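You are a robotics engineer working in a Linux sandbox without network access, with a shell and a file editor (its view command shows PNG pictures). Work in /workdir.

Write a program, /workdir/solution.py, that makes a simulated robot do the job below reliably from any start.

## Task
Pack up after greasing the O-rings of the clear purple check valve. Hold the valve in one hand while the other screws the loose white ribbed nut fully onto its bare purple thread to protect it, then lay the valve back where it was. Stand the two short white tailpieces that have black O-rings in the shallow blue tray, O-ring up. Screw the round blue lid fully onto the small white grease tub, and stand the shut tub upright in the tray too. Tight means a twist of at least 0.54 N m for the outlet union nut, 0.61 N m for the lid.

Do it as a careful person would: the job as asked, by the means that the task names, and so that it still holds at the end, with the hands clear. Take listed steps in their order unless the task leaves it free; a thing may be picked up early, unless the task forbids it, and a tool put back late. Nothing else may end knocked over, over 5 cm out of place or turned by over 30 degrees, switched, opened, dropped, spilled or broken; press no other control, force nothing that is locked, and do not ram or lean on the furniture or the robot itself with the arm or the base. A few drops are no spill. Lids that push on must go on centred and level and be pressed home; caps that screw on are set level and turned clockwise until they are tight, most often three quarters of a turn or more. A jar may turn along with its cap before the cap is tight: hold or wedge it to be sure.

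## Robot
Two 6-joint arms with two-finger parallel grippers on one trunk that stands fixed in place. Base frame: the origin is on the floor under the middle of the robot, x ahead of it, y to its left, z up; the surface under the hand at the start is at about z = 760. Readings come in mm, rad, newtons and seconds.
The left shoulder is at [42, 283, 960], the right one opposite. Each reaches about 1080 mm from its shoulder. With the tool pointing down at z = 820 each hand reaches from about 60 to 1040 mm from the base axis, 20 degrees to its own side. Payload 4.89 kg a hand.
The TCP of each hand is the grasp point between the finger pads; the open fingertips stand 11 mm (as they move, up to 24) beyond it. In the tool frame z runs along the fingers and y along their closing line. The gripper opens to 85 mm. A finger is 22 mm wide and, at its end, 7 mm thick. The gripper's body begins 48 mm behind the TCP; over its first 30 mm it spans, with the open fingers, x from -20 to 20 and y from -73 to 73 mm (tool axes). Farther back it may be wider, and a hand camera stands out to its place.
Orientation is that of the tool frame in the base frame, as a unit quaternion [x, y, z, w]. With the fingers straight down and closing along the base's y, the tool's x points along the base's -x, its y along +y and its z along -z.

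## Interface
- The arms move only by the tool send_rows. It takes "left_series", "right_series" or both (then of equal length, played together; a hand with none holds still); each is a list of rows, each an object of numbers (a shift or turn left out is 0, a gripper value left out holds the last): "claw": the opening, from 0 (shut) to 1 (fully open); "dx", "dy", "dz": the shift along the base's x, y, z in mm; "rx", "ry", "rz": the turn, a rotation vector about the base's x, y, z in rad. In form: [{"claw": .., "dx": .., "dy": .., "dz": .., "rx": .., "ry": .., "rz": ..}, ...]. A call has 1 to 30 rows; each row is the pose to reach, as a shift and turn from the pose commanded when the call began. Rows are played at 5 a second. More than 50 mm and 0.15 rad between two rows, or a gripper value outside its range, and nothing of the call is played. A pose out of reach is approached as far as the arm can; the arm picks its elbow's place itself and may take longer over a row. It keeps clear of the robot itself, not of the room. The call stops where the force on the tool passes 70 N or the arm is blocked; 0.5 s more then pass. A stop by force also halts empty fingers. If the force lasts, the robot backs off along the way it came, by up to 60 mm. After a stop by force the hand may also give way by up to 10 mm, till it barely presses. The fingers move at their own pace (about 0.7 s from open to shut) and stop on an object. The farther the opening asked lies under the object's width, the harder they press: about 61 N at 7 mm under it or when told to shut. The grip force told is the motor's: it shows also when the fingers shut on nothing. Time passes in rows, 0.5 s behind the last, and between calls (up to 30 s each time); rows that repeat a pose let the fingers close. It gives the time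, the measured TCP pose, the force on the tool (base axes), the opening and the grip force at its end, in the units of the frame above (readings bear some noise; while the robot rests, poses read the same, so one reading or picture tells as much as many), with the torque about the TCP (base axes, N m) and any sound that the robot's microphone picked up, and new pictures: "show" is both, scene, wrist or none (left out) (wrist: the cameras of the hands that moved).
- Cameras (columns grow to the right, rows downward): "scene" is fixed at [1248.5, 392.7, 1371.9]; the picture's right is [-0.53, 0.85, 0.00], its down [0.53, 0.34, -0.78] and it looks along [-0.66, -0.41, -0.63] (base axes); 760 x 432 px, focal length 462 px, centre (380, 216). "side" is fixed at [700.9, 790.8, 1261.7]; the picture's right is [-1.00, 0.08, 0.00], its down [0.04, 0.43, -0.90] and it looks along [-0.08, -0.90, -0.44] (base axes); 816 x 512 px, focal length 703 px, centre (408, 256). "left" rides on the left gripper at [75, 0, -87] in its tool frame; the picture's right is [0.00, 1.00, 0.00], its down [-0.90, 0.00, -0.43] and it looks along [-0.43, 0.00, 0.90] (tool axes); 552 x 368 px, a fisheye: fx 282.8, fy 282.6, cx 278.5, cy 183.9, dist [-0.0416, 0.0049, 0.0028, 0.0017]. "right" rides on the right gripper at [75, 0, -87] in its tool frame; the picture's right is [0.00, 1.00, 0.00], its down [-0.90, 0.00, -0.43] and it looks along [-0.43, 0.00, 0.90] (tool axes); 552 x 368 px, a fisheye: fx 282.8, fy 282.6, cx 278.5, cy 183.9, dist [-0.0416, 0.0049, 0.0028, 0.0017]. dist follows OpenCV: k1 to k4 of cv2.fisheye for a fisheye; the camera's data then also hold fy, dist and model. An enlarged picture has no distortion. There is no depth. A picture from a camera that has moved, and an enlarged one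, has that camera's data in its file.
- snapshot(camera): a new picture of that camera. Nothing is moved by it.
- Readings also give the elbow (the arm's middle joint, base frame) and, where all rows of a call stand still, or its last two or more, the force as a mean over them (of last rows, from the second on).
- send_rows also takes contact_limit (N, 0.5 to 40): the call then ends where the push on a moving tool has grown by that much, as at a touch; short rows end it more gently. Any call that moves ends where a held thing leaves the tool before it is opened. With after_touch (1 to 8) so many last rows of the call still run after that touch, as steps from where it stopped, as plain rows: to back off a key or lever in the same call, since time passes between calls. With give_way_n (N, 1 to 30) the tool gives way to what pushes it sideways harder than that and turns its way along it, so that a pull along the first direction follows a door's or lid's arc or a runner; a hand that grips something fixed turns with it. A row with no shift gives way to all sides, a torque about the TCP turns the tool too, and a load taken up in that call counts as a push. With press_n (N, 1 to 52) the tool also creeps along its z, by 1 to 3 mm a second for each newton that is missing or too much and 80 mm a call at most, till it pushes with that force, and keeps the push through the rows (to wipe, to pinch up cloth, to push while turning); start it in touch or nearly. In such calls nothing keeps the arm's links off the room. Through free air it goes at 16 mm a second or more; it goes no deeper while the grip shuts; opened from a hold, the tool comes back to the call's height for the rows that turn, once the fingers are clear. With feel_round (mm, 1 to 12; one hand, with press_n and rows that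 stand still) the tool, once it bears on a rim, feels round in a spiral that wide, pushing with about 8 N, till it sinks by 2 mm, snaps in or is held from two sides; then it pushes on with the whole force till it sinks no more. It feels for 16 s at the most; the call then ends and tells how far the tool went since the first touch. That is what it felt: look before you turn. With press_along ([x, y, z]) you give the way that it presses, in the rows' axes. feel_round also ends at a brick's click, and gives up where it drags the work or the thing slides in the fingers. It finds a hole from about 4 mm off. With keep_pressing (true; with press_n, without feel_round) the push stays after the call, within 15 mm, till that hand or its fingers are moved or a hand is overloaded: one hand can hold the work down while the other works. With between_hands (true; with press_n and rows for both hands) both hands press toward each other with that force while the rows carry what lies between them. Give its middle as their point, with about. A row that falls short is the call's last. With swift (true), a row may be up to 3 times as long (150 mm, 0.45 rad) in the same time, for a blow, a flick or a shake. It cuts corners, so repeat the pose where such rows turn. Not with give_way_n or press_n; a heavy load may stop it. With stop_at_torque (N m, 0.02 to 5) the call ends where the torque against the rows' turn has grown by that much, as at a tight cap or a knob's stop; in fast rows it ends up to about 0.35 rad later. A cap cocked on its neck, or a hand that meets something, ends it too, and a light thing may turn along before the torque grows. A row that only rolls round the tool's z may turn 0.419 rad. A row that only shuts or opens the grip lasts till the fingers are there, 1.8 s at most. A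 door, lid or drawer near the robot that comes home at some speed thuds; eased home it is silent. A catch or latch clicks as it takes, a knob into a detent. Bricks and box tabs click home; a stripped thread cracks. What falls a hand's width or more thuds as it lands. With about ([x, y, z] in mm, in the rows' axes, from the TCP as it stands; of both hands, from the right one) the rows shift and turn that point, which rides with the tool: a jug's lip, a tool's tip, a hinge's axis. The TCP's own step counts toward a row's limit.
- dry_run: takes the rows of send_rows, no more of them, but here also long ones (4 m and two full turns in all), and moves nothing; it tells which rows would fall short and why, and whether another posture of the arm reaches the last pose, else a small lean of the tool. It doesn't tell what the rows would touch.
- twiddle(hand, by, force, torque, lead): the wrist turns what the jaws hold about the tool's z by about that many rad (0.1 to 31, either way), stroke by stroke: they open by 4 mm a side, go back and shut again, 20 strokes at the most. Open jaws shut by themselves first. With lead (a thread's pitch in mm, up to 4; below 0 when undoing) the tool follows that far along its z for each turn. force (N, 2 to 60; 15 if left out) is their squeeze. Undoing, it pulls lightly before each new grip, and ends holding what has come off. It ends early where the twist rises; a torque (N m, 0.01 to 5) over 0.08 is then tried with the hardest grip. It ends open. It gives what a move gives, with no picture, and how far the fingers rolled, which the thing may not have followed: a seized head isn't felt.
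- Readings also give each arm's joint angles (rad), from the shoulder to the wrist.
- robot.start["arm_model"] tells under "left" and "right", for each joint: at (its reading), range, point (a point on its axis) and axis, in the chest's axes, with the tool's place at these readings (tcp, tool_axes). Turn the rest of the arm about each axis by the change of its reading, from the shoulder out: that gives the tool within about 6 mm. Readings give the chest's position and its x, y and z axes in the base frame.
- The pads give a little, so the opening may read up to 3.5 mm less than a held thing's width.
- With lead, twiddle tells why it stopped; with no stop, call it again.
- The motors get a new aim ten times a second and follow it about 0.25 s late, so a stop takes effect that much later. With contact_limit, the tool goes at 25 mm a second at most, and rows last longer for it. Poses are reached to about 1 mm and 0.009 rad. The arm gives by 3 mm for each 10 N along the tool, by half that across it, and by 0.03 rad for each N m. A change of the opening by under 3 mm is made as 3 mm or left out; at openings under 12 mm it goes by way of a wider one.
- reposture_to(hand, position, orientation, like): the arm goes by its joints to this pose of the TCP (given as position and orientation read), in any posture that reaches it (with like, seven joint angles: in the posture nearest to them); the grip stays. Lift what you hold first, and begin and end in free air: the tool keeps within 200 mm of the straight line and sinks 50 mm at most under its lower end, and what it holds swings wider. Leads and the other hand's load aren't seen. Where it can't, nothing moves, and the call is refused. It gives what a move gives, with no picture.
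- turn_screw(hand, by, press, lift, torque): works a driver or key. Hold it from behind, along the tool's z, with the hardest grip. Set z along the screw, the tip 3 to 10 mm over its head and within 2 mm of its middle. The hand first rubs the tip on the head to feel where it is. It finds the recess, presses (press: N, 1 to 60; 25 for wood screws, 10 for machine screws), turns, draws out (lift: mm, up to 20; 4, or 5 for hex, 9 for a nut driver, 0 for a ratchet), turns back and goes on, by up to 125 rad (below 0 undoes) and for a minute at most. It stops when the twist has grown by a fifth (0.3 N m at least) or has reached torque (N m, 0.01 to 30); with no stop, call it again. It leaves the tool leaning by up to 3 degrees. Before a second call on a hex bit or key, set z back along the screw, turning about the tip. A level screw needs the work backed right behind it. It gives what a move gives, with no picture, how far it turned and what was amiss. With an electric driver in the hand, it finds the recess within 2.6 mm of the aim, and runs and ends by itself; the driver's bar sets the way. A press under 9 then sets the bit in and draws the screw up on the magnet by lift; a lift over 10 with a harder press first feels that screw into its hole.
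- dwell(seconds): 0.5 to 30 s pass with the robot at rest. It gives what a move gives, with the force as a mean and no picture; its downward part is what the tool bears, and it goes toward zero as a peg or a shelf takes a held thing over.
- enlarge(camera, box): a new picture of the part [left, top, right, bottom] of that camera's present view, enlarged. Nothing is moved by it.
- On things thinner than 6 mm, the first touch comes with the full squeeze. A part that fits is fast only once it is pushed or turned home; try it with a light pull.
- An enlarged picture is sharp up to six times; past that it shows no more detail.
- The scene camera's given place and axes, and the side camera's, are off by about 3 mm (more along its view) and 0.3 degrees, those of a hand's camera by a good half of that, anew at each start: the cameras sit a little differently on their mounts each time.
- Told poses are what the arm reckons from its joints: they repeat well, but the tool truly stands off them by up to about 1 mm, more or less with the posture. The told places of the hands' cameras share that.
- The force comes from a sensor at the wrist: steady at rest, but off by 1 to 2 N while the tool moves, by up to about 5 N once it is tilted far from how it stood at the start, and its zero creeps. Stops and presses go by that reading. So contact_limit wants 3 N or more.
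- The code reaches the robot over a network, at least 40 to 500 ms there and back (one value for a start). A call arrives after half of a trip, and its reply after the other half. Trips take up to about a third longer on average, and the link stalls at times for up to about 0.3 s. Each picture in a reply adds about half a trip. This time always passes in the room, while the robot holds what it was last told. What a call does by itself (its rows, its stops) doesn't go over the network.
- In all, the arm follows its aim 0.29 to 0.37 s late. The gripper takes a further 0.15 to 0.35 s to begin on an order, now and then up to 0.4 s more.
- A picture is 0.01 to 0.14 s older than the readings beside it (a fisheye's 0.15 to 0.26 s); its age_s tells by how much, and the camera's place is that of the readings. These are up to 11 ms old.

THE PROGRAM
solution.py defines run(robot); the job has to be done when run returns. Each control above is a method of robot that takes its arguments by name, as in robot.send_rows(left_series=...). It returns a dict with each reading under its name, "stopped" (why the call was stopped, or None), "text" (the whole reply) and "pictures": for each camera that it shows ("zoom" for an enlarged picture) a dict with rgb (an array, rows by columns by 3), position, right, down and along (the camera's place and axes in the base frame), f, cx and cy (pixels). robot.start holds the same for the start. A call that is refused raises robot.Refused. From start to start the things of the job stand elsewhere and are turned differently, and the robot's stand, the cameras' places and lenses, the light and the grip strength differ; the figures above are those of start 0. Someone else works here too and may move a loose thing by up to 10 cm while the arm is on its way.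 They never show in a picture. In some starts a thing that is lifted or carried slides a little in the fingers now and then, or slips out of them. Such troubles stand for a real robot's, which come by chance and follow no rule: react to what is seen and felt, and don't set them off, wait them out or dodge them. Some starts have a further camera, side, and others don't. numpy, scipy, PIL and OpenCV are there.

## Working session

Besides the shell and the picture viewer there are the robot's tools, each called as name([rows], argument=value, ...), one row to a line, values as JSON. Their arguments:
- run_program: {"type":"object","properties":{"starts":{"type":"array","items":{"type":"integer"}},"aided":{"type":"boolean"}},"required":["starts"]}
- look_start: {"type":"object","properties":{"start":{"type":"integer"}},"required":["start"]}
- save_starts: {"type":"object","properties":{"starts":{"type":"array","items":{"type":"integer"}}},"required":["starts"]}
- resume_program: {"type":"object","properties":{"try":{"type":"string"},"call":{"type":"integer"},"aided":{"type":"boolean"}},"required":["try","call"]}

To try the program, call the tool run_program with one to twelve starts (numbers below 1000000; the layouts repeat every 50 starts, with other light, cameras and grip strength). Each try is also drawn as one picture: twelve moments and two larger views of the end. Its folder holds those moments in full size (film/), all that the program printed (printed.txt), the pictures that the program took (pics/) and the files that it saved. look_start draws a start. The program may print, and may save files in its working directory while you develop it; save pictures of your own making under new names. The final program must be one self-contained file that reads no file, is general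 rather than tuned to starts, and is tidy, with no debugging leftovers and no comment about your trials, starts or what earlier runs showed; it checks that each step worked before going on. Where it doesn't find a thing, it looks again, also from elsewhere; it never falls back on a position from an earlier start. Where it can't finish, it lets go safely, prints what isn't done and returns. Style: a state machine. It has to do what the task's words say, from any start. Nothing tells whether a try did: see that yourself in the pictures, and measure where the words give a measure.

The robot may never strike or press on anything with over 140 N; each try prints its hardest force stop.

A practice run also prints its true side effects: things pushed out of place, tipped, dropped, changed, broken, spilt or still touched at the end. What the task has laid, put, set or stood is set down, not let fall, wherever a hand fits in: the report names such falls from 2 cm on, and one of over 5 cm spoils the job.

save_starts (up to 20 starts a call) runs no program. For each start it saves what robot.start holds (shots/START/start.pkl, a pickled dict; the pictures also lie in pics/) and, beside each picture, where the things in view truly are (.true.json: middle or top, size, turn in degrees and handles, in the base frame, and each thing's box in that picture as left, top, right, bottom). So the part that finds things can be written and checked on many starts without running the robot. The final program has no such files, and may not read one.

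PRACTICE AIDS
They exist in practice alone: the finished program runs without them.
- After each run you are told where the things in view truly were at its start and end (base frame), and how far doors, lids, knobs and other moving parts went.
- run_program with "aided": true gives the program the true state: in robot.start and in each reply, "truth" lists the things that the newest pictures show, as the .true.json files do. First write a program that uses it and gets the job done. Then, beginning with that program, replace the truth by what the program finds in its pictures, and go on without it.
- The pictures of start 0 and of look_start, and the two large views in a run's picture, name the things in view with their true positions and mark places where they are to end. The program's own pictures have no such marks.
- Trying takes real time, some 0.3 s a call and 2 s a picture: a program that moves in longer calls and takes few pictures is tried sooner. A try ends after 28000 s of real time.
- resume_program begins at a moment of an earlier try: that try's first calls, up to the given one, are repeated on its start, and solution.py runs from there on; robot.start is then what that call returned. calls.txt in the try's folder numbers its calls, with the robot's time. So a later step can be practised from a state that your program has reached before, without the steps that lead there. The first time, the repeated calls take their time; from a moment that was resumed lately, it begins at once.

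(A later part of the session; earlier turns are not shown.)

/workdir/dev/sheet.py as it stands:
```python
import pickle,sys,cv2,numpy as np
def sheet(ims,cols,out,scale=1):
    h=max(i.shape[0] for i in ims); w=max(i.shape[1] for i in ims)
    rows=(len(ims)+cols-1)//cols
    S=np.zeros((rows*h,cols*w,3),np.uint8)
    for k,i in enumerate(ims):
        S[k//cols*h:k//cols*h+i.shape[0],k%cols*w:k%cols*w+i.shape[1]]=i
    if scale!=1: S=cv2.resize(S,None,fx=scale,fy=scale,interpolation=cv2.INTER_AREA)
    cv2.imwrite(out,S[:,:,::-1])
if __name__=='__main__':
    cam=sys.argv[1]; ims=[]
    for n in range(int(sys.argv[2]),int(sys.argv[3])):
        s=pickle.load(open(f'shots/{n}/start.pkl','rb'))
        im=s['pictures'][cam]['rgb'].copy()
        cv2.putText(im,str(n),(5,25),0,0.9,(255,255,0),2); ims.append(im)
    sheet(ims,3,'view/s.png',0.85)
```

View /workdir/view/s.png

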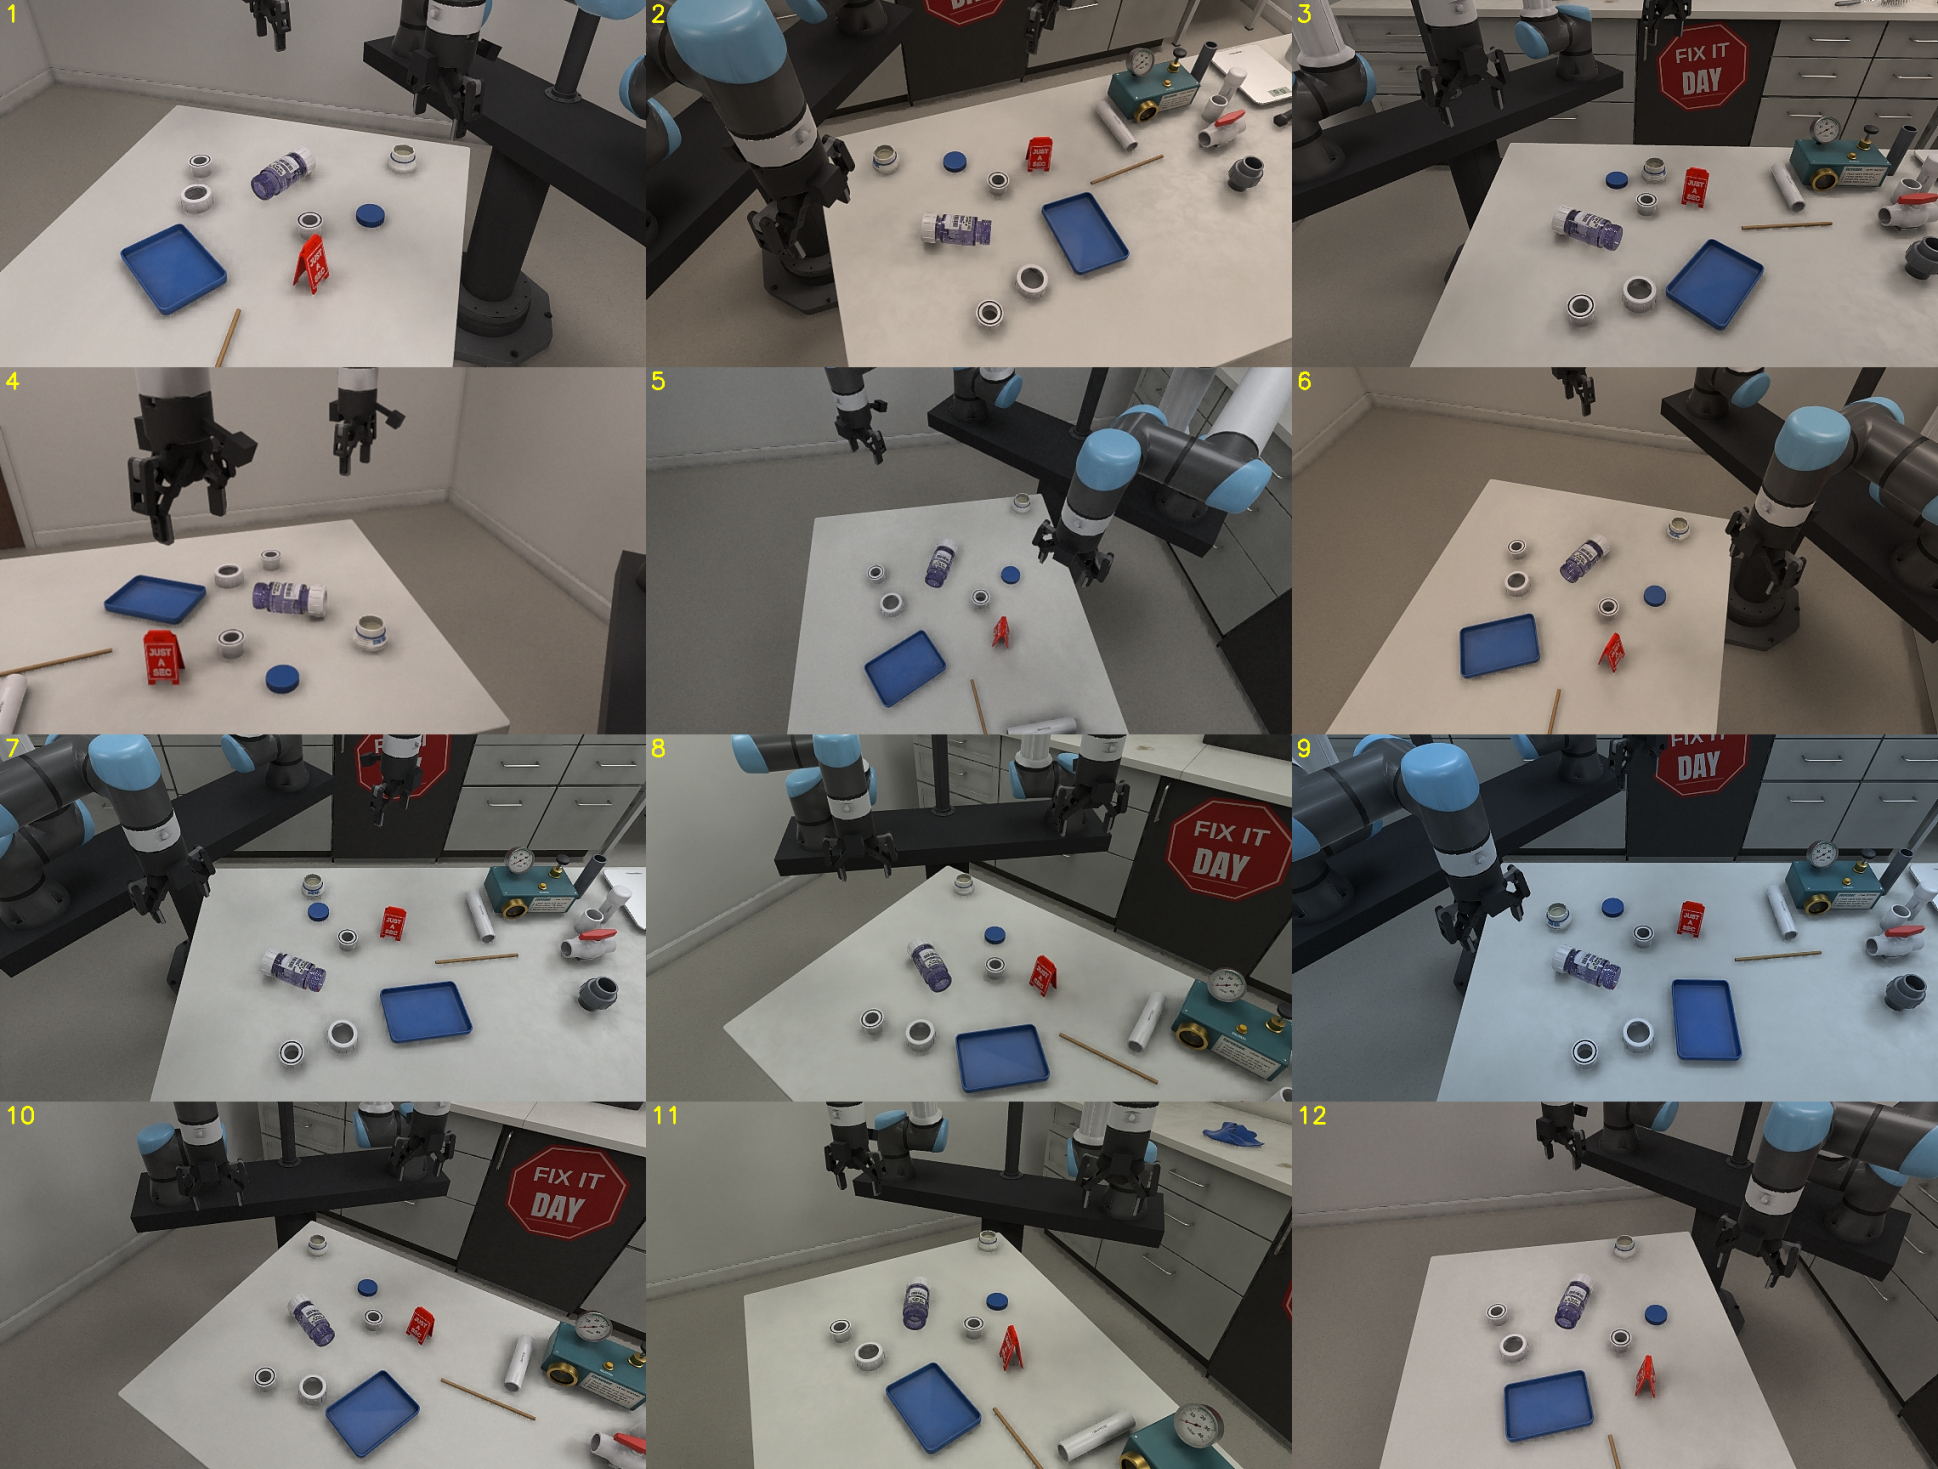

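```bash
cd /workdir; python3 - <<'E'
import json,pickle
for n in range(40):
    s=pickle.load(open(f'/workdir/shots/{n}/start.pkl','rb'))
    T={}
    for c in s['pictures']:
        for t in json.load(open(f'/workdir/shots/{n}/pics/000_{c}.true.json'))['things']: T[t['name']]=t
    def f(k):
        t=T.get(k)
        if not t: return '-'
        return f"{[int(x) for x in t.get('centre',t.get('top'))]}{int(t.get('yaw'))}".replace(' ','')
    print(n,len(s['pictures']),'V',f('clear check valve'),'N',f('outlet union nut'),'T',f('outlet tailpiece'),f('inlet tailpiece'),'L',f('lid'),'tub',f('grease tub'),'tray',f('parts tray'))
E
python3 - <<'E'
import json,pickle
A={}
for n in range(40):
    s=pickle.load(open(f'/workdir/shots/{n}/start.pkl','rb'))
    print(n,[int(x) for x in s['pictures']['scene']['position']],int(s['pictures']['scene']['f']),[int(x) for x in s['pictures']['side']['position']] if 'side' in s['pictures'] else None, [int(x) for x in s['left_position']],[int(x) for x in s['right_position']],s['pictures']['left']['rgb'].shape,s['pictures']['left']['f'])
    for c in s['pictures']:
        for t in json.load(open(f'/workdir/shots/{n}/pics/000_{c}.true.json'))['things']: A.setdefault(t['name'],(n,t))
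for k,v in A.items(): print(v[0],k,v[1].get('centre'),v[1].get('size'))
E
```

```text
0 4 V [691,-54,791]111 N [863,-85,774]45 T [820,-184,776]45 [707,99,776]45 L [587,120,767]45 tub [586,-197,781]-44 tray [942,82,764]-135
1 4 V [691,-54,791]111 N [863,-85,774]45 T [820,-184,776]45 [707,99,776]45 L [587,120,767]45 tub [429,9,781]-29 tray [955,68,764]100
2 4 V [655,-89,791]111 N - T [785,-219,776]45 [672,63,776]45 L [552,85,767]45 tub [408,12,781]-31 tray [881,34,764]-43
3 4 V [691,-54,791]111 N [863,-85,774]45 T [820,-184,776]45 [707,99,776]45 L [587,120,767]45 tub [634,205,781]132 tray [938,42,764]-83
4 4 V [726,-19,791]111 N [898,-50,774]45 T [856,-149,776]45 [742,134,776]45 L [622,155,767]45 tub [542,-11,781]-113 tray [973,89,764]-168
5 4 V [691,-54,791]111 N [863,-85,774]45 T [820,-184,776]45 [707,99,776]45 L [587,120,767]45 tub [339,3,781]-48 tray [965,58,764]161
6 4 V [762,-54,791]111 N - T [891,-184,776]45 [778,99,776]45 L [658,120,767]45 tub [483,-19,781]116 tray [1032,46,764]-17
7 4 V [655,-89,791]111 N [827,-120,774]45 T [785,-219,776]45 [672,63,776]45 L [552,85,767]45 tub [482,133,781]51 tray [912,44,764]-128
8 4 V [655,-89,791]111 N [827,-120,774]45 T [785,-219,776]45 [672,64,776]45 L [552,85,767]45 tub [341,27,781]-118 tray [895,37,764]92
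9 4 V [655,-89,791]111 N [827,-120,774]45 T [785,-219,776]45 [672,64,776]45 L [552,85,767]45 tub [486,-35,781]25 tray [895,1,764]-46
10 4 V [691,-54,791]111 N - T [820,-184,776]45 [707,99,776]45 L [587,120,767]45 tub [398,16,781]-39 tray [936,29,764]115
11 4 V [726,-19,791]111 N [898,-50,774]45 T [856,-149,776]45 [742,134,776]45 L [622,155,767]45 tub [375,52,781]-95 tray [964,126,764]-124
12 4 V [762,-54,791]111 N - T [891,-184,776]45 [778,99,776]45 L [658,120,767]45 tub [508,-78,781]18 tray [988,69,764]-41
13 4 V [655,-89,791]111 N - T [785,-219,776]45 [672,64,776]45 L [552,85,767]45 tub [387,-17,781]-106 tray [893,35,764]112
14 4 V [691,-54,791]111 N [863,-85,774]45 T [820,-184,776]45 [707,99,776]45 L [587,120,767]45 tub [460,-22,781]-109 tray [891,56,764]45
15 4 V [691,-54,791]111 N - T [820,-184,776]45 [707,99,776]45 L [587,120,767]45 tub [323,20,781]131 tray [960,55,764]-75
16 4 V [655,-89,791]111 N [827,-120,774]45 T [785,-219,776]45 [672,63,776]45 L [552,85,767]45 tub [392,77,781]6 tray [910,8,764]141
17 4 V [691,-54,791]111 N [863,-85,774]45 T [820,-184,776]45 [707,99,776]45 L [587,120,767]45 tub [477,196,781]-147 tray [955,53,764]66
18 4 V [655,-89,791]111 N [827,-120,774]45 T [785,-219,776]45 [672,63,776]45 L [552,85,767]45 tub [368,-104,781]-149 tray [858,27,764]123
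19 4 V [726,-89,791]111 N - T [856,-219,776]45 [742,63,776]45 L [622,85,767]45 tub [607,-20,781]-141 tray [914,64,764]-46
20 4 V [726,-89,791]111 N [898,-120,774]45 T [856,-219,776]45 [742,63,776]45 L [622,85,767]45 tub [650,5,781]52 tray [984,14,764]53
21 4 V [691,-125,791]111 N - T [820,-255,776]45 [707,28,776]45 L [587,49,767]45 tub [554,-214,781]66 tray [919,5,764]-136
22 4 V [691,-54,791]111 N [863,-85,774]45 T [820,-184,776]45 [707,99,776]45 L [587,120,767]45 tub [450,-120,781]-58 tray [937,94,764]46
23 4 V [691,-54,791]111 N [863,-85,774]45 T [820,-184,776]45 [707,99,776]45 L [587,120,767]45 tub [433,14,781]-47 tray [938,65,764]161
24 4 V [726,-19,791]111 N [898,-50,774]45 T [856,-149,776]45 [742,134,776]45 L [622,155,767]45 tub [465,105,781]-91 tray [977,124,764]-125
25 4 V [655,-89,791]111 N [827,-120,774]45 T [785,-219,776]45 [672,63,776]45 L [552,85,767]45 tub [402,-6,781]103 tray [887,-12,764]128
26 4 V [691,-54,791]111 N [863,-85,774]45 T [820,-184,776]45 [707,99,776]45 L [587,120,767]45 tub [528,228,781]79 tray [882,76,764]-39
27 4 V [726,-19,791]111 N - T [856,-149,776]45 [742,134,776]45 L [622,155,767]45 tub [457,-4,781]164 tray [926,92,764]45
28 4 V [655,-89,791]111 N [827,-120,774]45 T [785,-219,776]45 [672,63,776]45 L [552,85,767]45 tub [457,153,781]-130 tray [919,35,764]-92
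29 4 V [726,-19,791]111 N - T [856,-149,776]45 [742,134,776]45 L [622,155,767]45 tub [470,58,781]-75 tray [962,92,764]127
30 4 V [655,-89,791]111 N - T [785,-219,776]45 [672,63,776]45 L [552,85,767]45 tub [303,28,781]153 tray [842,51,764]-44
31 4 V [726,-19,791]111 N [898,-50,774]45 T [856,-149,776]45 [742,134,776]45 L [622,155,767]45 tub [479,146,781]-33 tray [966,100,764]-108
32 4 V [726,-19,791]111 N [898,-50,774]45 T [856,-149,776]45 [742,134,776]45 L [622,155,767]45 tub [380,79,781]158 tray [990,75,764]-153
33 4 V [726,-19,791]111 N - T [856,-149,776]45 [742,134,776]45 L [622,155,767]45 tub [532,-131,781]-146 tray [956,92,764]130
34 4 V [691,-54,791]111 N [863,-85,774]45 T [820,-184,776]45 [707,99,776]45 L [587,120,767]45 tub [395,48,781]-51 tray [891,56,764]45
35 4 V [691,-54,791]111 N [863,-85,774]45 T [820,-184,776]45 [707,99,776]45 L [587,120,767]45 tub [424,68,781]40 tray [919,59,764]-44
36 4 V [691,-54,791]111 N [863,-85,774]45 T [820,-184,776]45 [707,99,776]45 L [587,120,767]45 tub [544,34,781]-176 tray [948,51,764]-13
37 4 V [726,-19,791]111 N - T [856,-149,776]45 [742,134,776]45 L [622,155,767]45 tub [497,196,781]-85 tray [999,90,764]-41
38 4 V [726,-89,791]111 N - T [856,-219,776]45 [742,63,776]45 L [622,85,767]45 tub [476,-76,781]-112 tray [975,37,764]39
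39 4 V [655,-89,791]111 N - T [785,-219,776]45 [672,64,776]45 L [552,85,767]45 tub [521,-193,781]64 tray [866,37,764]-124
0 [1248, 392, 1371] 462 [700, 790, 1261] [513, 225, 1030] [586, -287, 998] (368, 552, 3) 282.8
1 [1029, 712, 1404] 593 [1427, -247, 1297] [525, 195, 999] [623, -221, 1010] (368, 552, 3) 282.8
2 [899, -516, 1579] 535 [1414, -16, 1256] [668, 249, 1042] [583, -321, 1092] (368, 552, 3) 282.8
3 [1149, -414, 1369] 464 [908, 778, 1212] [537, 323, 1064] [533, -170, 1044] (368, 552, 3) 282.8
4 [256, 671, 1339] 593 [1477, -90, 1220] [665, 264, 1084] [687, -226, 1010] (368, 552, 3) 282.8
5 [1110, 357, 1665] 430 [1228, -680, 1060] [682, 273, 1061] [638, -336, 1016] (368, 552, 3) 282.8
6 [1018, 529, 1621] 480 [1351, -610, 1127] [594, 297, 1042] [613, -322, 1047] (368, 552, 3) 282.8
7 [1038, -387, 1534] 466 [662, -788, 1073] [596, 281, 996] [514, -222, 1008] (368, 552, 3) 282.8
8 [1293, -74, 1522] 477 [1267, 561, 1265] [591, 251, 1095] [555, -210, 998] (368, 552, 3) 282.8
9 [1039, -401, 1518] 485 [243, 696, 1168] [531, 179, 1079] [598, -237, 1000] (368, 552, 3) 282.8
10 [1265, -142, 1537] 445 [1319, 551, 1136] [504, 244, 1058] [511, -230, 1044] (368, 552, 3) 282.8
11 [1389, 351, 1432] 481 [1282, -610, 1111] [613, 370, 1069] [626, -195, 1023] (368, 552, 3) 282.8
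12 [1205, 388, 1511] 458 [525, -851, 1161] [659, 287, 1017] [532, -263, 999] (368, 552, 3) 282.8
13 [1907, -456, 1826] 593 [347, -858, 1100] [670, 273, 1026] [637, -399, 1074] (368, 552, 3) 282.8
14 [1242, -146, 1536] 498 [740, 856, 1078] [591, 183, 1103] [689, -349, 1054] (368, 552, 3) 282.8
15 [1492, -137, 1864] 575 [989, 874, 1187] [603, 226, 1090] [510, -230, 1070] (368, 552, 3) 282.8
16 [1215, -102, 1553] 433 [148, -703, 1202] [677, 237, 1008] [621, -298, 1041] (368, 552, 3) 282.8
17 [1154, -360, 1490] 473 [388, -709, 1140] [593, 276, 998] [541, -145, 1029] (368, 552, 3) 282.8
18 [1210, -41, 1564] 474 [1257, 501, 1104] [541, 147, 1058] [582, -290, 1100] (368, 552, 3) 282.8
19 [1281, -116, 1466] 511 [1204, -603, 1050] [537, 159, 1046] [604, -240, 1099] (368, 552, 3) 282.8
20 [1316, 184, 1419] 465 [1023, -682, 1203] [633, 212, 1042] [592, -307, 1025] (368, 552, 3) 282.8
21 [1163, -493, 1373] 522 [1410, 740, 1321] [552, 92, 1058] [497, -257, 1062] (368, 552, 3) 282.8
22 [1118, -136, 1653] 468 [227, -731, 1254] [630, 209, 1073] [722, -297, 1001] (368, 552, 3) 282.8
23 [1362, -239, 1399] 515 [1204, 634, 1294] [527, 191, 1104] [719, -289, 1000] (368, 552, 3) 282.8
24 [1158, 418, 1637] 456 [230, 819, 1268] [544, 296, 1098] [653, -224, 1047] (368, 552, 3) 282.8
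25 [1087, -197, 1624] 423 [1160, -657, 1090] [660, 169, 1032] [676, -363, 998] (368, 552, 3) 282.8
26 [1105, -341, 1484] 463 [645, -749, 1092] [595, 260, 1042] [672, -299, 1030] (368, 552, 3) 282.8
27 [1054, -548, 1491] 578 [531, 876, 1171] [529, 184, 997] [523, -198, 1090] (368, 552, 3) 282.8
28 [1586, -206, 1659] 593 [1107, -623, 1168] [581, 312, 1101] [630, -272, 1066] (368, 552, 3) 282.8
29 [1237, 75, 1606] 448 [849, 878, 1211] [585, 247, 1069] [556, -206, 1027] (368, 552, 3) 282.8
30 [1141, -15, 1633] 448 [883, -1180, 1280] [527, 188, 1039] [505, -240, 1079] (368, 552, 3) 282.8
31 [1347, -221, 1435] 511 [49, 688, 1221] [674, 341, 999] [680, -248, 1049] (368, 552, 3) 282.8
32 [975, -977, 1609] 593 [262, -740, 1258] [521, 207, 1061] [645, -220, 1092] (368, 552, 3) 282.8
33 [918, -554, 1496] 483 [1338, 426, 1154] [500, 253, 1099] [562, -256, 1104] (368, 552, 3) 282.8
34 [960, -601, 1472] 580 [1531, 848, 1149] [608, 208, 999] [523, -198, 1079] (368, 552, 3) 282.8
35 [330, 751, 1393] 593 [1404, -204, 1268] [606, 300, 1089] [641, -240, 1014] (368, 552, 3) 282.8
36 [1090, -466, 1431] 500 [1036, 712, 1253] [532, 173, 1079] [539, -249, 1015] (368, 552, 3) 282.8
37 [1173, 657, 1357] 518 [742, -758, 1053] [663, 396, 1052] [527, -189, 1086] (368, 552, 3) 282.8
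38 [930, 606, 1531] 509 [1240, -689, 1134] [541, 142, 1012] [516, -216, 1103] (368, 552, 3) 282.8
39 [1080, -438, 1452] 502 [1224, 902, 1291] [542, 142, 1099] [513, -348, 1039] (368, 552, 3) 282.8
0 clear check valve [691.0, -54.0, 791.0] [61.0, 61.0, 192.0]
0 outlet tailpiece [820.0, -184.0, 776.0] [49.0, 49.0, 32.0]
0 parts tray None [164.0, 114.0]
0 inlet tailpiece [707.0, 99.0, 776.0] [49.0, 49.0, 32.0]
0 grease tub [586.0, -197.0, 781.0] [64.0, 64.0, 43.0]
0 lid [587.0, 120.0, 767.0] [54.0, 54.0, 15.0]
0 inlet union nut [634.0, -76.0, 791.0] [61.0, 61.0, 29.0]
0 outlet o-ring [820.0, -184.0, 791.0] [44.0, 43.0, 3.0]
0 desk sign back leaf [756.0, 212.0, 807.0] None
0 inlet o-ring [707.0, 99.0, 791.0] [44.0, 43.0, 3.0]
0 red desk sign [766.0, 194.0, 807.0] [50.0, 21.0, 93.0]
0 outlet union nut [863.0, -85.0, 774.0] [61.0, 61.0, 29.0]
2 long pipe stub [856.0, 361.0, 777.0] [34.0, 33.0, 150.0]
2 wooden dowel [919.0, 247.0, 764.0] [200.0, 8.0, 8.0]
2 blue parts tray [881.0, 34.0, 770.0] [170.0, 120.0, 20.0]
2 tester bleed button [932.0, 496.0, 840.0] None
2 leak tester [911.0, 504.0, 835.0] [190.0, 129.0, 150.0]
11 gauge needle [927.0, 558.0, 876.0] None
13 tester pump plunger [933.0, 563.0, 881.0] None
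```

```bash
cd /workdir
cat > solution.py <<'E'
import numpy as np, pickle
from scipy.spatial.transform import Rotation as Rot

def run(robot):
    st={'r':robot.start}
    def pose(h):
        r=st['r']; return np.array(r[h+'_position']), Rot.from_quat(r[h+'_orientation'])
    def move(h,p,R=None,show='none',**kw):
        p0,R0=pose(h); d=np.array(p,float)-p0
        rv=np.zeros(3) if R is None else (R*R0.inv()).as_rotvec()
        n=int(max(1,np.ceil(np.linalg.norm(d)/45),np.ceil(np.linalg.norm(rv)/0.14)))
        rows=[dict(zip(('dx','dy','dz','rx','ry','rz'),map(float,np.r_[d,rv]*(k/n)))) for k in range(1,n+1)]
        rows.append(rows[-1])
        st['r']=robot.send_rows(**{h+'_series':rows},show=show,**kw)
        print(st['r']['text']); return st['r']
    def proj(c,P):
        d=np.array(P)-c['position']; x,y,z=d@c['right'],d@c['down'],d@c['along']
        if 'dist' in c:
            r=np.hypot(x,y); th=np.arctan2(r,z); k=c['dist']; td=th*(1+k[0]*th**2+k[1]*th**4+k[2]*th**6+k[3]*th**8)
            return c['cx']+c['f']*td*x/r, c['cy']+c['fy']*td*y/r
        return c['cx']+c['f']*x/z, c['cy']+c['f']*y/z
    things={'nut':(863,-85,774),'valve':(691,-54,791),'tub':(586,-197,781),'tail':(820,-184,776),'lid':(587,120,767)}
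    out={}
    for k,P in things.items():
        u,v=proj(robot.start['pictures']['side'],P); w=70 if k=='valve' else 40
        r=robot.enlarge(camera='side',box=[int(u-w),int(v-w*.75),int(u+w),int(v+w*.75)])
        print(r['text']); out['side_'+k]=r['pictures']['zoom']
    D=Rot.from_quat([0,1,0,0])
    for k,P in things.items():
        h='left' if k=='lid' else 'right'
        if k=='lid': move('right',[600,-300,1000],D)
        r=move(h,[P[0]+20,P[1],890],D,show='wrist')
        c=r['pictures'][h]; out['wrist_'+k]=c
        u,v=proj(c,P); w=120 if k=='valve' else 60
        r=robot.enlarge(camera=h,box=[int(u-w),max(0,int(v-w)),int(u+w),int(v+w)])
        print(r['text']); out['zoom_'+k]=r['pictures']['zoom']
    print({k:(v if k!='rgb' else v.shape) for k,v in out['zoom_lid'].items()})
    print(r.keys())
    pickle.dump(out,open('out.pkl','wb'))
E
```

```text
(no output)
```

run_program(starts=[0], aided=true)

```text
start 0: the program ran to its end; ended at 17 s after 16 calls; force stops 0; side effects: none; picture: runs/003_start0/film.png
truly, at the start (base frame, mm): clear check valve middle [691.0, -54.0, 791.0], turned 111.0 degrees; outlet tailpiece middle [820.0, -184.0, 776.0], turned 45.0 degrees; parts tray top [942.0, 82.0, 764.0], turned -135.0 degrees; inlet tailpiece middle [707.0, 99.0, 776.0], turned 45.0 degrees; grease tub middle [586.0, -197.0, 781.0], turned -44.0 degrees; lid middle [587.0, 120.0, 767.0], turned 45.0 degrees; inlet union nut middle [634.0, -76.0, 791.0], turned -69.0 degrees; outlet o-ring middle [820.0, -184.0, 791.0], turned 45.0 degrees; desk sign back leaf middle [756.0, 212.0, 807.0], turned to 0.0 degrees (shut -20.0, open 0.0); inlet o-ring middle [707.0, 99.0, 791.0], turned 45.0 degrees; red desk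 sign middle [766.0, 194.0, 807.0], turned 29.0 degrees; outlet union nut middle [863.0, -85.0, 774.0], turned 45.0 degrees
truly, at the end (base frame, mm): clear check valve middle [691.0, -54.0, 791.0], turned 111.0 degrees; outlet tailpiece middle [820.0, -184.0, 776.0], turned 45.0 degrees; parts tray top [942.0, 82.0, 764.0], turned -135.0 degrees; inlet tailpiece middle [707.0, 99.0, 776.0], turned 45.0 degrees; grease tub middle [586.0, -197.0, 781.0], turned -44.0 degrees; lid middle [587.0, 120.0, 767.0], turned 45.0 degrees; inlet o-ring middle [707.0, 99.0, 791.0], turned 45.0 degrees; desk sign back leaf middle [756.0, 212.0, 807.0], turned to 0.0 degrees (shut -20.0, open 0.0); red desk sign middle [766.0, 194.0, 807.0], turned 29.0 degrees; inlet union nut middle [634.0, -76.0, 791.0], turned -69.0 degrees; outlet o-ring middle [820.0, -184.0, 791.0], turned 45.0 degrees; outlet union nut middle [863.0, -85.0, 774.0], turned 45.0 degrees; blue parts tray middle [942.0, 82.0, 770.0], turned -135.0 degrees; wooden dowel middle [955.0, 283.0, 764.0], turned 51.0 degrees; long pipe stub middle [892.0, 396.0, 777.0], turned -134.0 degrees
truly, parts that move: desk sign back leaf turns from -20 (shut) to 0 (open) degrees: 0 at the start, 0 to 0 on the way, 0 at the end
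58.0, 413.0, 1385.0]
right_position: [840.4, -184.5, 889.8]
right_orientation: [0.0, 1.0, -0.001, -0.002]
right_ft_force: [-0.1, -0.7, 0.2]
right_ft_torque: [0.05, -0.02, 0.0]
right_opening: 85.1
right_grip_force: 0.0
right_joint angles: [0.127, 0.873, 0.0, 0.956, 1.827, 1.571, 0.129]
right_elbow: [382.0, -371.1, 1233.0]
right joints allow a turn about the tool's z of: [2.793, -3.142]
chest position: [-0.1, -0.1, 959.9]
chest axes: [[1.0, 0.0001, 0.0], [-0.0001, 1.0, 0.0], [0.0, 0.0, 1.0]]
4.25 times; it has an f, cx and cy of its own
time_s: 14.8
left_position: [513.1, 225.1, 1030.5]
left_orientation: [0.0, 1.0, 0.0, 0.0]
left_ft_force: [0.2, 0.3, 0.3]
left_ft_torque: [-0.04, 0.03, 0.0]
left_opening: 85.1
left_grip_force: 0.0
left_joint angles: [0.131, -0.002, 0.0, 1.862, 1.862, 1.571, 0.131]
left_elbow: [58.0, 413.0, 1385.0]
right_position: [599.6, -300.1, 999.9]
right_orientation: [0.0, 1.0, 0.002, 0.004]
right_ft_force: [0.2, 0.1, 0.2]
right_ft_torque: [-0.02, 0.03, 0.0]
right_opening: 85.1
right_grip_force: 0.1
right_joint angles: [-0.028, 0.159, 0.0, 1.773, 1.941, 1.567, -0.028]
right_elbow: [128.1, -415.0, 1380.0]
right joints allow a turn about the tool's z of: [2.967, -2.967]
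chest position: [-0.1, -0.1, 959.9]
chest axes: [[1.0, -0.0001, 0.0], [0.0001, 1.0, 0.0], [0.0, 0.0, 1.0]]
time_s: 16.9
left_position: [606.9, 119.9, 889.9]
left_orientation: [0.0, 1.0, 0.0, -0.001]
left_ft_force: [0.1, 0.3, 0.2]
left_ft_torque: [-0.05, 0.03, 0.01]
left_opening: 85.1
left_grip_force: 0.1
left_joint angles: [0.284, 0.438, 0.0, 1.707, 2.143, 1.571, 0.284]
left_elbow: [231.0, 362.9, 1345.0]
right_position: [599.9, -300.0, 999.9]
right_orientation: [0.0, 1.0, 0.002, 0.004]
right_ft_force: [0.1, -0.7, 0.0]
right_ft_torque: [0.08, 0.03, 0.0]
right_opening: 85.1
right_grip_force: 0.1
right_joint angles: [-0.028, 0.161, 0.0, 1.772, 1.939, 1.567, -0.026]
right_elbow: [128.1, -415.0, 1380.0]
left joints allow a turn about the tool's z of: [3.316, -2.618]
chest position: [-0.1, -0.1, 959.9]
chest axes: [[1.0, -0.0001, 0.0001], [0.0001, 1.0, 0.0], [-0.0001, 0.0, 1.0]]
4.24 times; it has an f, cx and cy of its own
{'position': array([530.9, 120.8, 978. ]), 'right': array([ 2.0e-04,  1.0e+00, -2.1e-03]), 'down': array([9.022e-01, 7.000e-04, 4.312e-01]), 'along': array([ 0.4312, -0.0019, -0.9022]), 'f': 1199.4, 'cx': 278.1, 'cy': 520.5, 'age_s': 0.216, 'rgb': (552, 552, 3)}
dict_keys(['stopped', 'text', '4.24 times; it has an f, cx and cy of its own', 'truth', 'pictures'])
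```

```bash
cd /workdir; ls -R runs/003_start0 | head -60; cat runs/003_start0/calls.txt; python3 - <<'E'
import pickle,sys,cv2
sys.path.insert(0,'dev')
from sheet import sheet
import glob
o=pickle.load(open(glob.glob('runs/003_start0/**/out.pkl',recursive=True)[0],'rb'))
for k,v in o.items(): print(k,v['rgb'].shape,v['f'])
sheet([cv2.resize(o['side_'+k]['rgb'],(560,420)) for k in ('nut','valve','tub','tail','lid')],3,'view/a.png')
sheet([cv2.resize(o['zoom_'+k]['rgb'],(500,500)) for k in ('nut','valve','tub','tail','lid')]+[o['wrist_valve']['rgb']],3,'view/b.png')
E
```

```text
runs/003_start0:
calls.txt
film
film.png
out.pkl
pics
printed.txt
solution.py

runs/003_start0/film:
00_0s.png
01_0s.png
02_7s.png
03_7s.png
04_7s.png
05_12s.png
06_12s.png
07_17s.png
08_17s.png
09_17s.png
10_17s.png
11_17s.png

runs/003_start0/pics:
000_left.json
000_left.png
000_right.json
000_right.png
000_scene.json
000_scene.png
000_side.json
000_side.png
001_zoom.json
001_zoom.png
002_zoom.json
002_zoom.png
003_zoom.json
003_zoom.png
004_zoom.json
004_zoom.png
005_zoom.json
005_zoom.png
006_right.json
006_right.png
007_zoom.json
007_zoom.png
008_right.json
008_right.png
010_zoom.json
010_zoom.png
011_right.json
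011_right.png
012_zoom.json
012_zoom.png
013_right.json
013_right.png
014_zoom.json
014_zoom.png
017_left.json
017_left.png
1 0.2 s enlarge
2 0.5 s enlarge
3 0.8 s enlarge
4 1.2 s enlarge
5 1.5 s enlarge
6 4.7 s send_rows
7 5.0 s enlarge
8 7.0 s send_rows
9 7.3 s enlarge
10 9.2 s send_rows
11 9.5 s enlarge
12 11.9 s send_rows
13 12.2 s enlarge
14 14.8 s send_rows
15 16.9 s send_rows
16 17.2 s enlarge
side_nut (512, 816, 3) 6002.0
side_valve (512, 816, 3) 3429.7
side_tub (512, 816, 3) 6002.0
side_tail (512, 816, 3) 6002.0
side_lid (512, 816, 3) 6002.0
wrist_nut (368, 552, 3) 282.8
zoom_nut (552, 552, 3) 1200.7
wrist_valve (368, 552, 3) 282.8
zoom_valve (552, 552, 3) 515.2
wrist_tub (368, 552, 3) 282.8
zoom_tub (552, 552, 3) 1204.4
wrist_tail (368, 552, 3) 282.8
zoom_tail (552, 552, 3) 1200.7
wrist_lid (368, 552, 3) 282.8
zoom_lid (552, 552, 3) 1199.4
```

View /workdir/view/a.png

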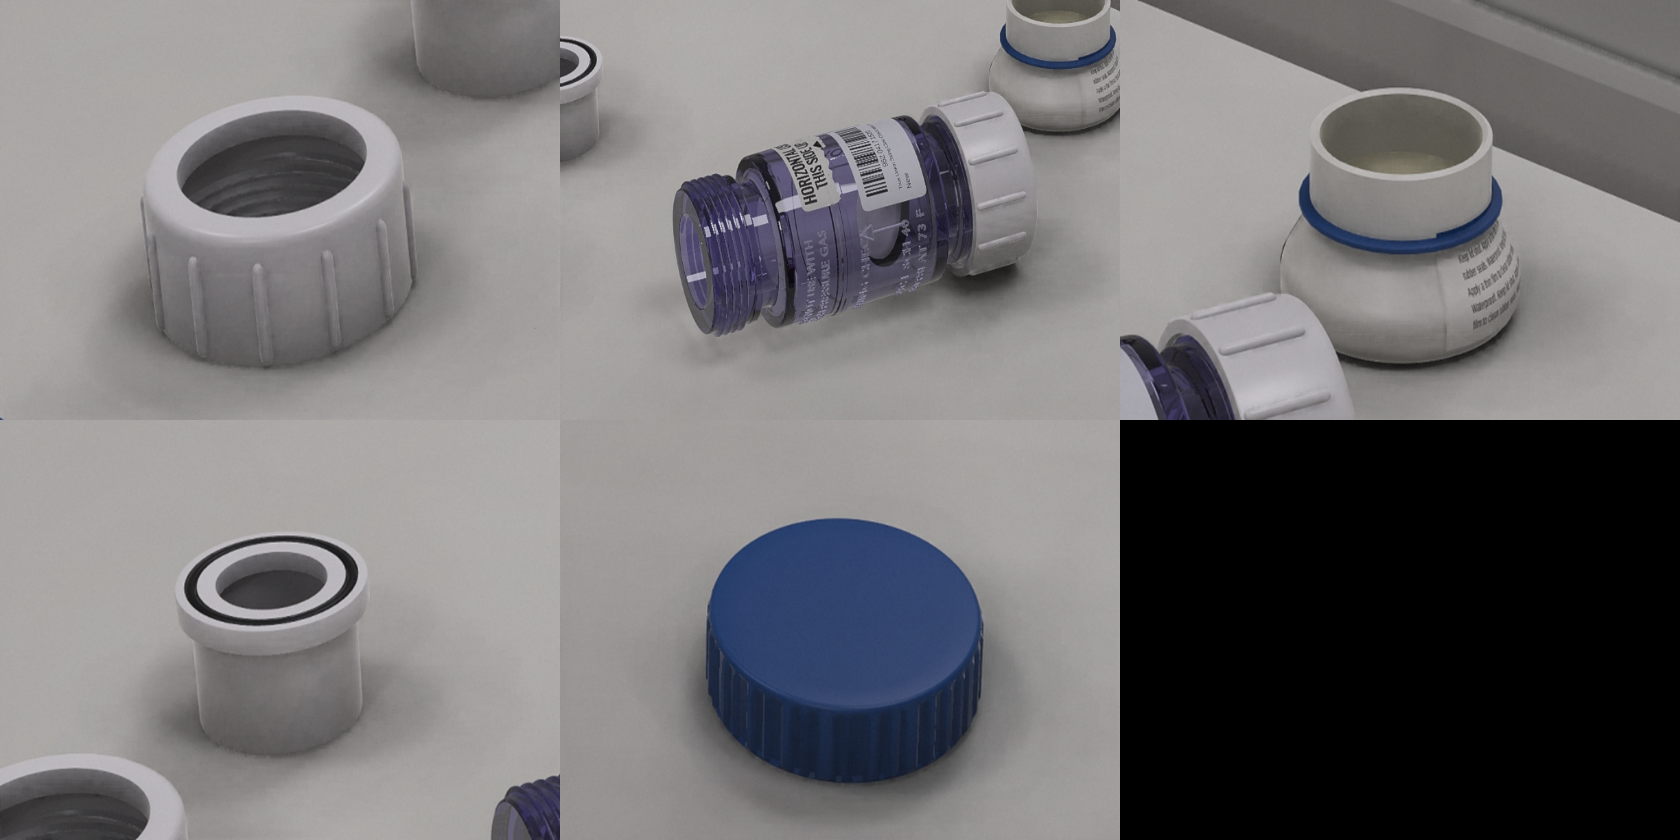

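View /workdir/view/b.png

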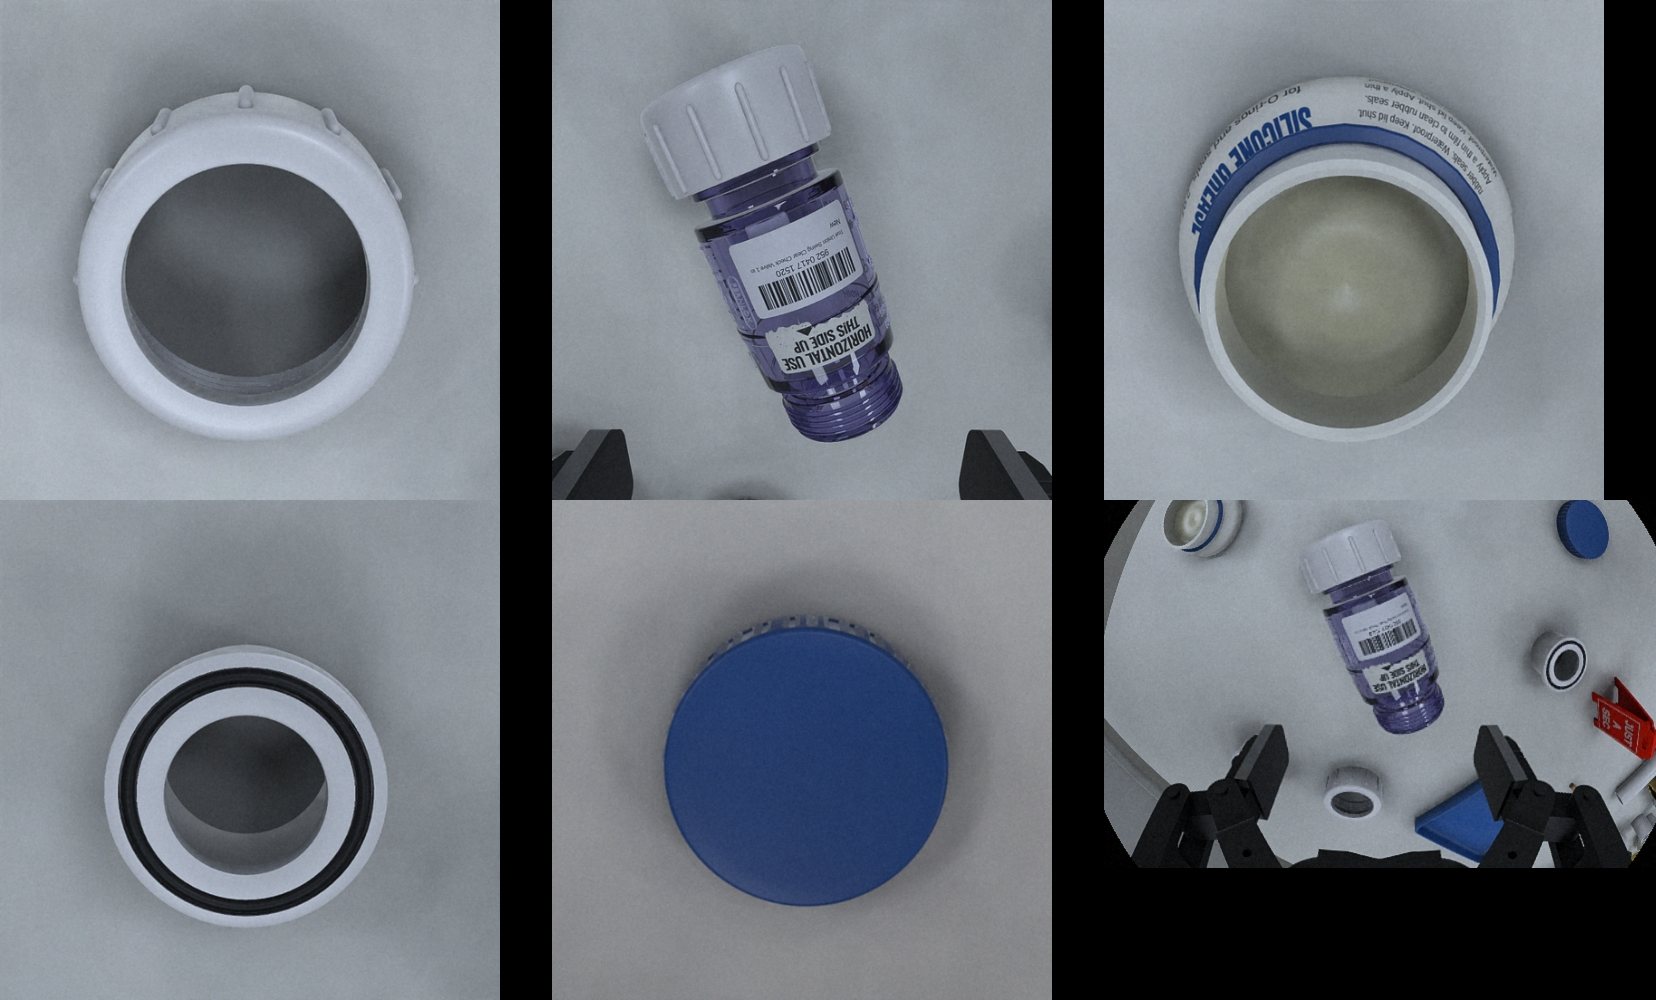

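```bash
cd /workdir; cat > dev/geo.py <<'E'
import numpy as np, cv2
def proj(c,P):
    d=np.asarray(P,float)-c['position']; x,y,z=d@c['right'],d@c['down'],d@c['along']
    if 'dist' in c:
        r=np.hypot(x,y)+1e-9; th=np.arctan2(r,z); k=c['dist']; td=th*(1+k[0]*th**2+k[1]*th**4+k[2]*th**6+k[3]*th**8)
        return np.stack([c['cx']+c['f']*td*x/r, c['cy']+c['fy']*td*y/r],-1)
    return np.stack([c['cx']+c['f']*x/z, c['cy']+c['f']*y/z],-1)
def rect(c,o,a,b,ha,hb,s):
    """picture of the plane through o spanned by a (right) and b (down)"""
    A,B=np.meshgrid(np.arange(-ha,ha+1e-6,1/s),np.arange(-hb,hb+1e-6,1/s))
    P=np.asarray(o,float)+A[...,None]*np.asarray(a,float)+B[...,None]*np.asarray(b,float)
    uv=proj(c,P).astype(np.float32)
    return cv2.remap(c['rgb'],uv[...,0],uv[...,1],cv2.INTER_LINEAR)
def grid(im,ha,hb,s,step=10):
    im=im.copy()
    for v in range(-int(ha//step)*step,int(ha)+1,step):
        x=int((v+ha)*s); im[:,x:x+1]=(im[:,x:x+1]*0.5+np.array([127,127,0])).astype(np.uint8); cv2.putText(im,str(v),(x+2,12),0,0.4,(255,0,0),1)
    for v in range(-int(hb//step)*step,int(hb)+1,step):
        y=int((v+hb)*s); im[y:y+1]=(im[y:y+1]*0.5+np.array([127,127,0])).astype(np.uint8); cv2.putText(im,str(v),(2,y-2),0,0.4,(255,0,0),1)
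    return im
E
python3 - <<'E'
import pickle,sys,cv2,numpy as np
sys.path.insert(0,'dev')
from sheet import sheet
from geo import *
o=pickle.load(open('runs/003_start0/out.pkl','rb'))
a=np.array([np.cos(np.radians(21)),np.sin(np.radians(21)),0]); b=np.array([a[1],-a[0],0])
v=grid(rect(o['zoom_valve'],(691,-54,790.5),a,b,90,40,6),90,40,6)
c=o['side_tub']; d=np.array([586,-197,781])-c['position']; d[2]=0; d/=np.linalg.norm(d)
t=grid(rect(c,(586,-197,780),(d[1],-d[0],0),(0,0,-1),40,40,6),40,40,6)
ims=[grid(rect(o['zoom_'+k],P,(0,1,0),(1,0,0),40,40,6),40,40,6) for k,P in (('nut',(863,-85,789)),('tub',(586,-197,803)),('tail',(820,-184,792)))]
S=np.zeros((962,1562,3),np.uint8); S[:481,:1081]=v; S[:481,1081:]=t
for i,m in enumerate(ims): S[481:,i*481:i*481+481]=m
cv2.imwrite('view/a.png',S[:,:,::-1])
E
```

```text
(no output)
```

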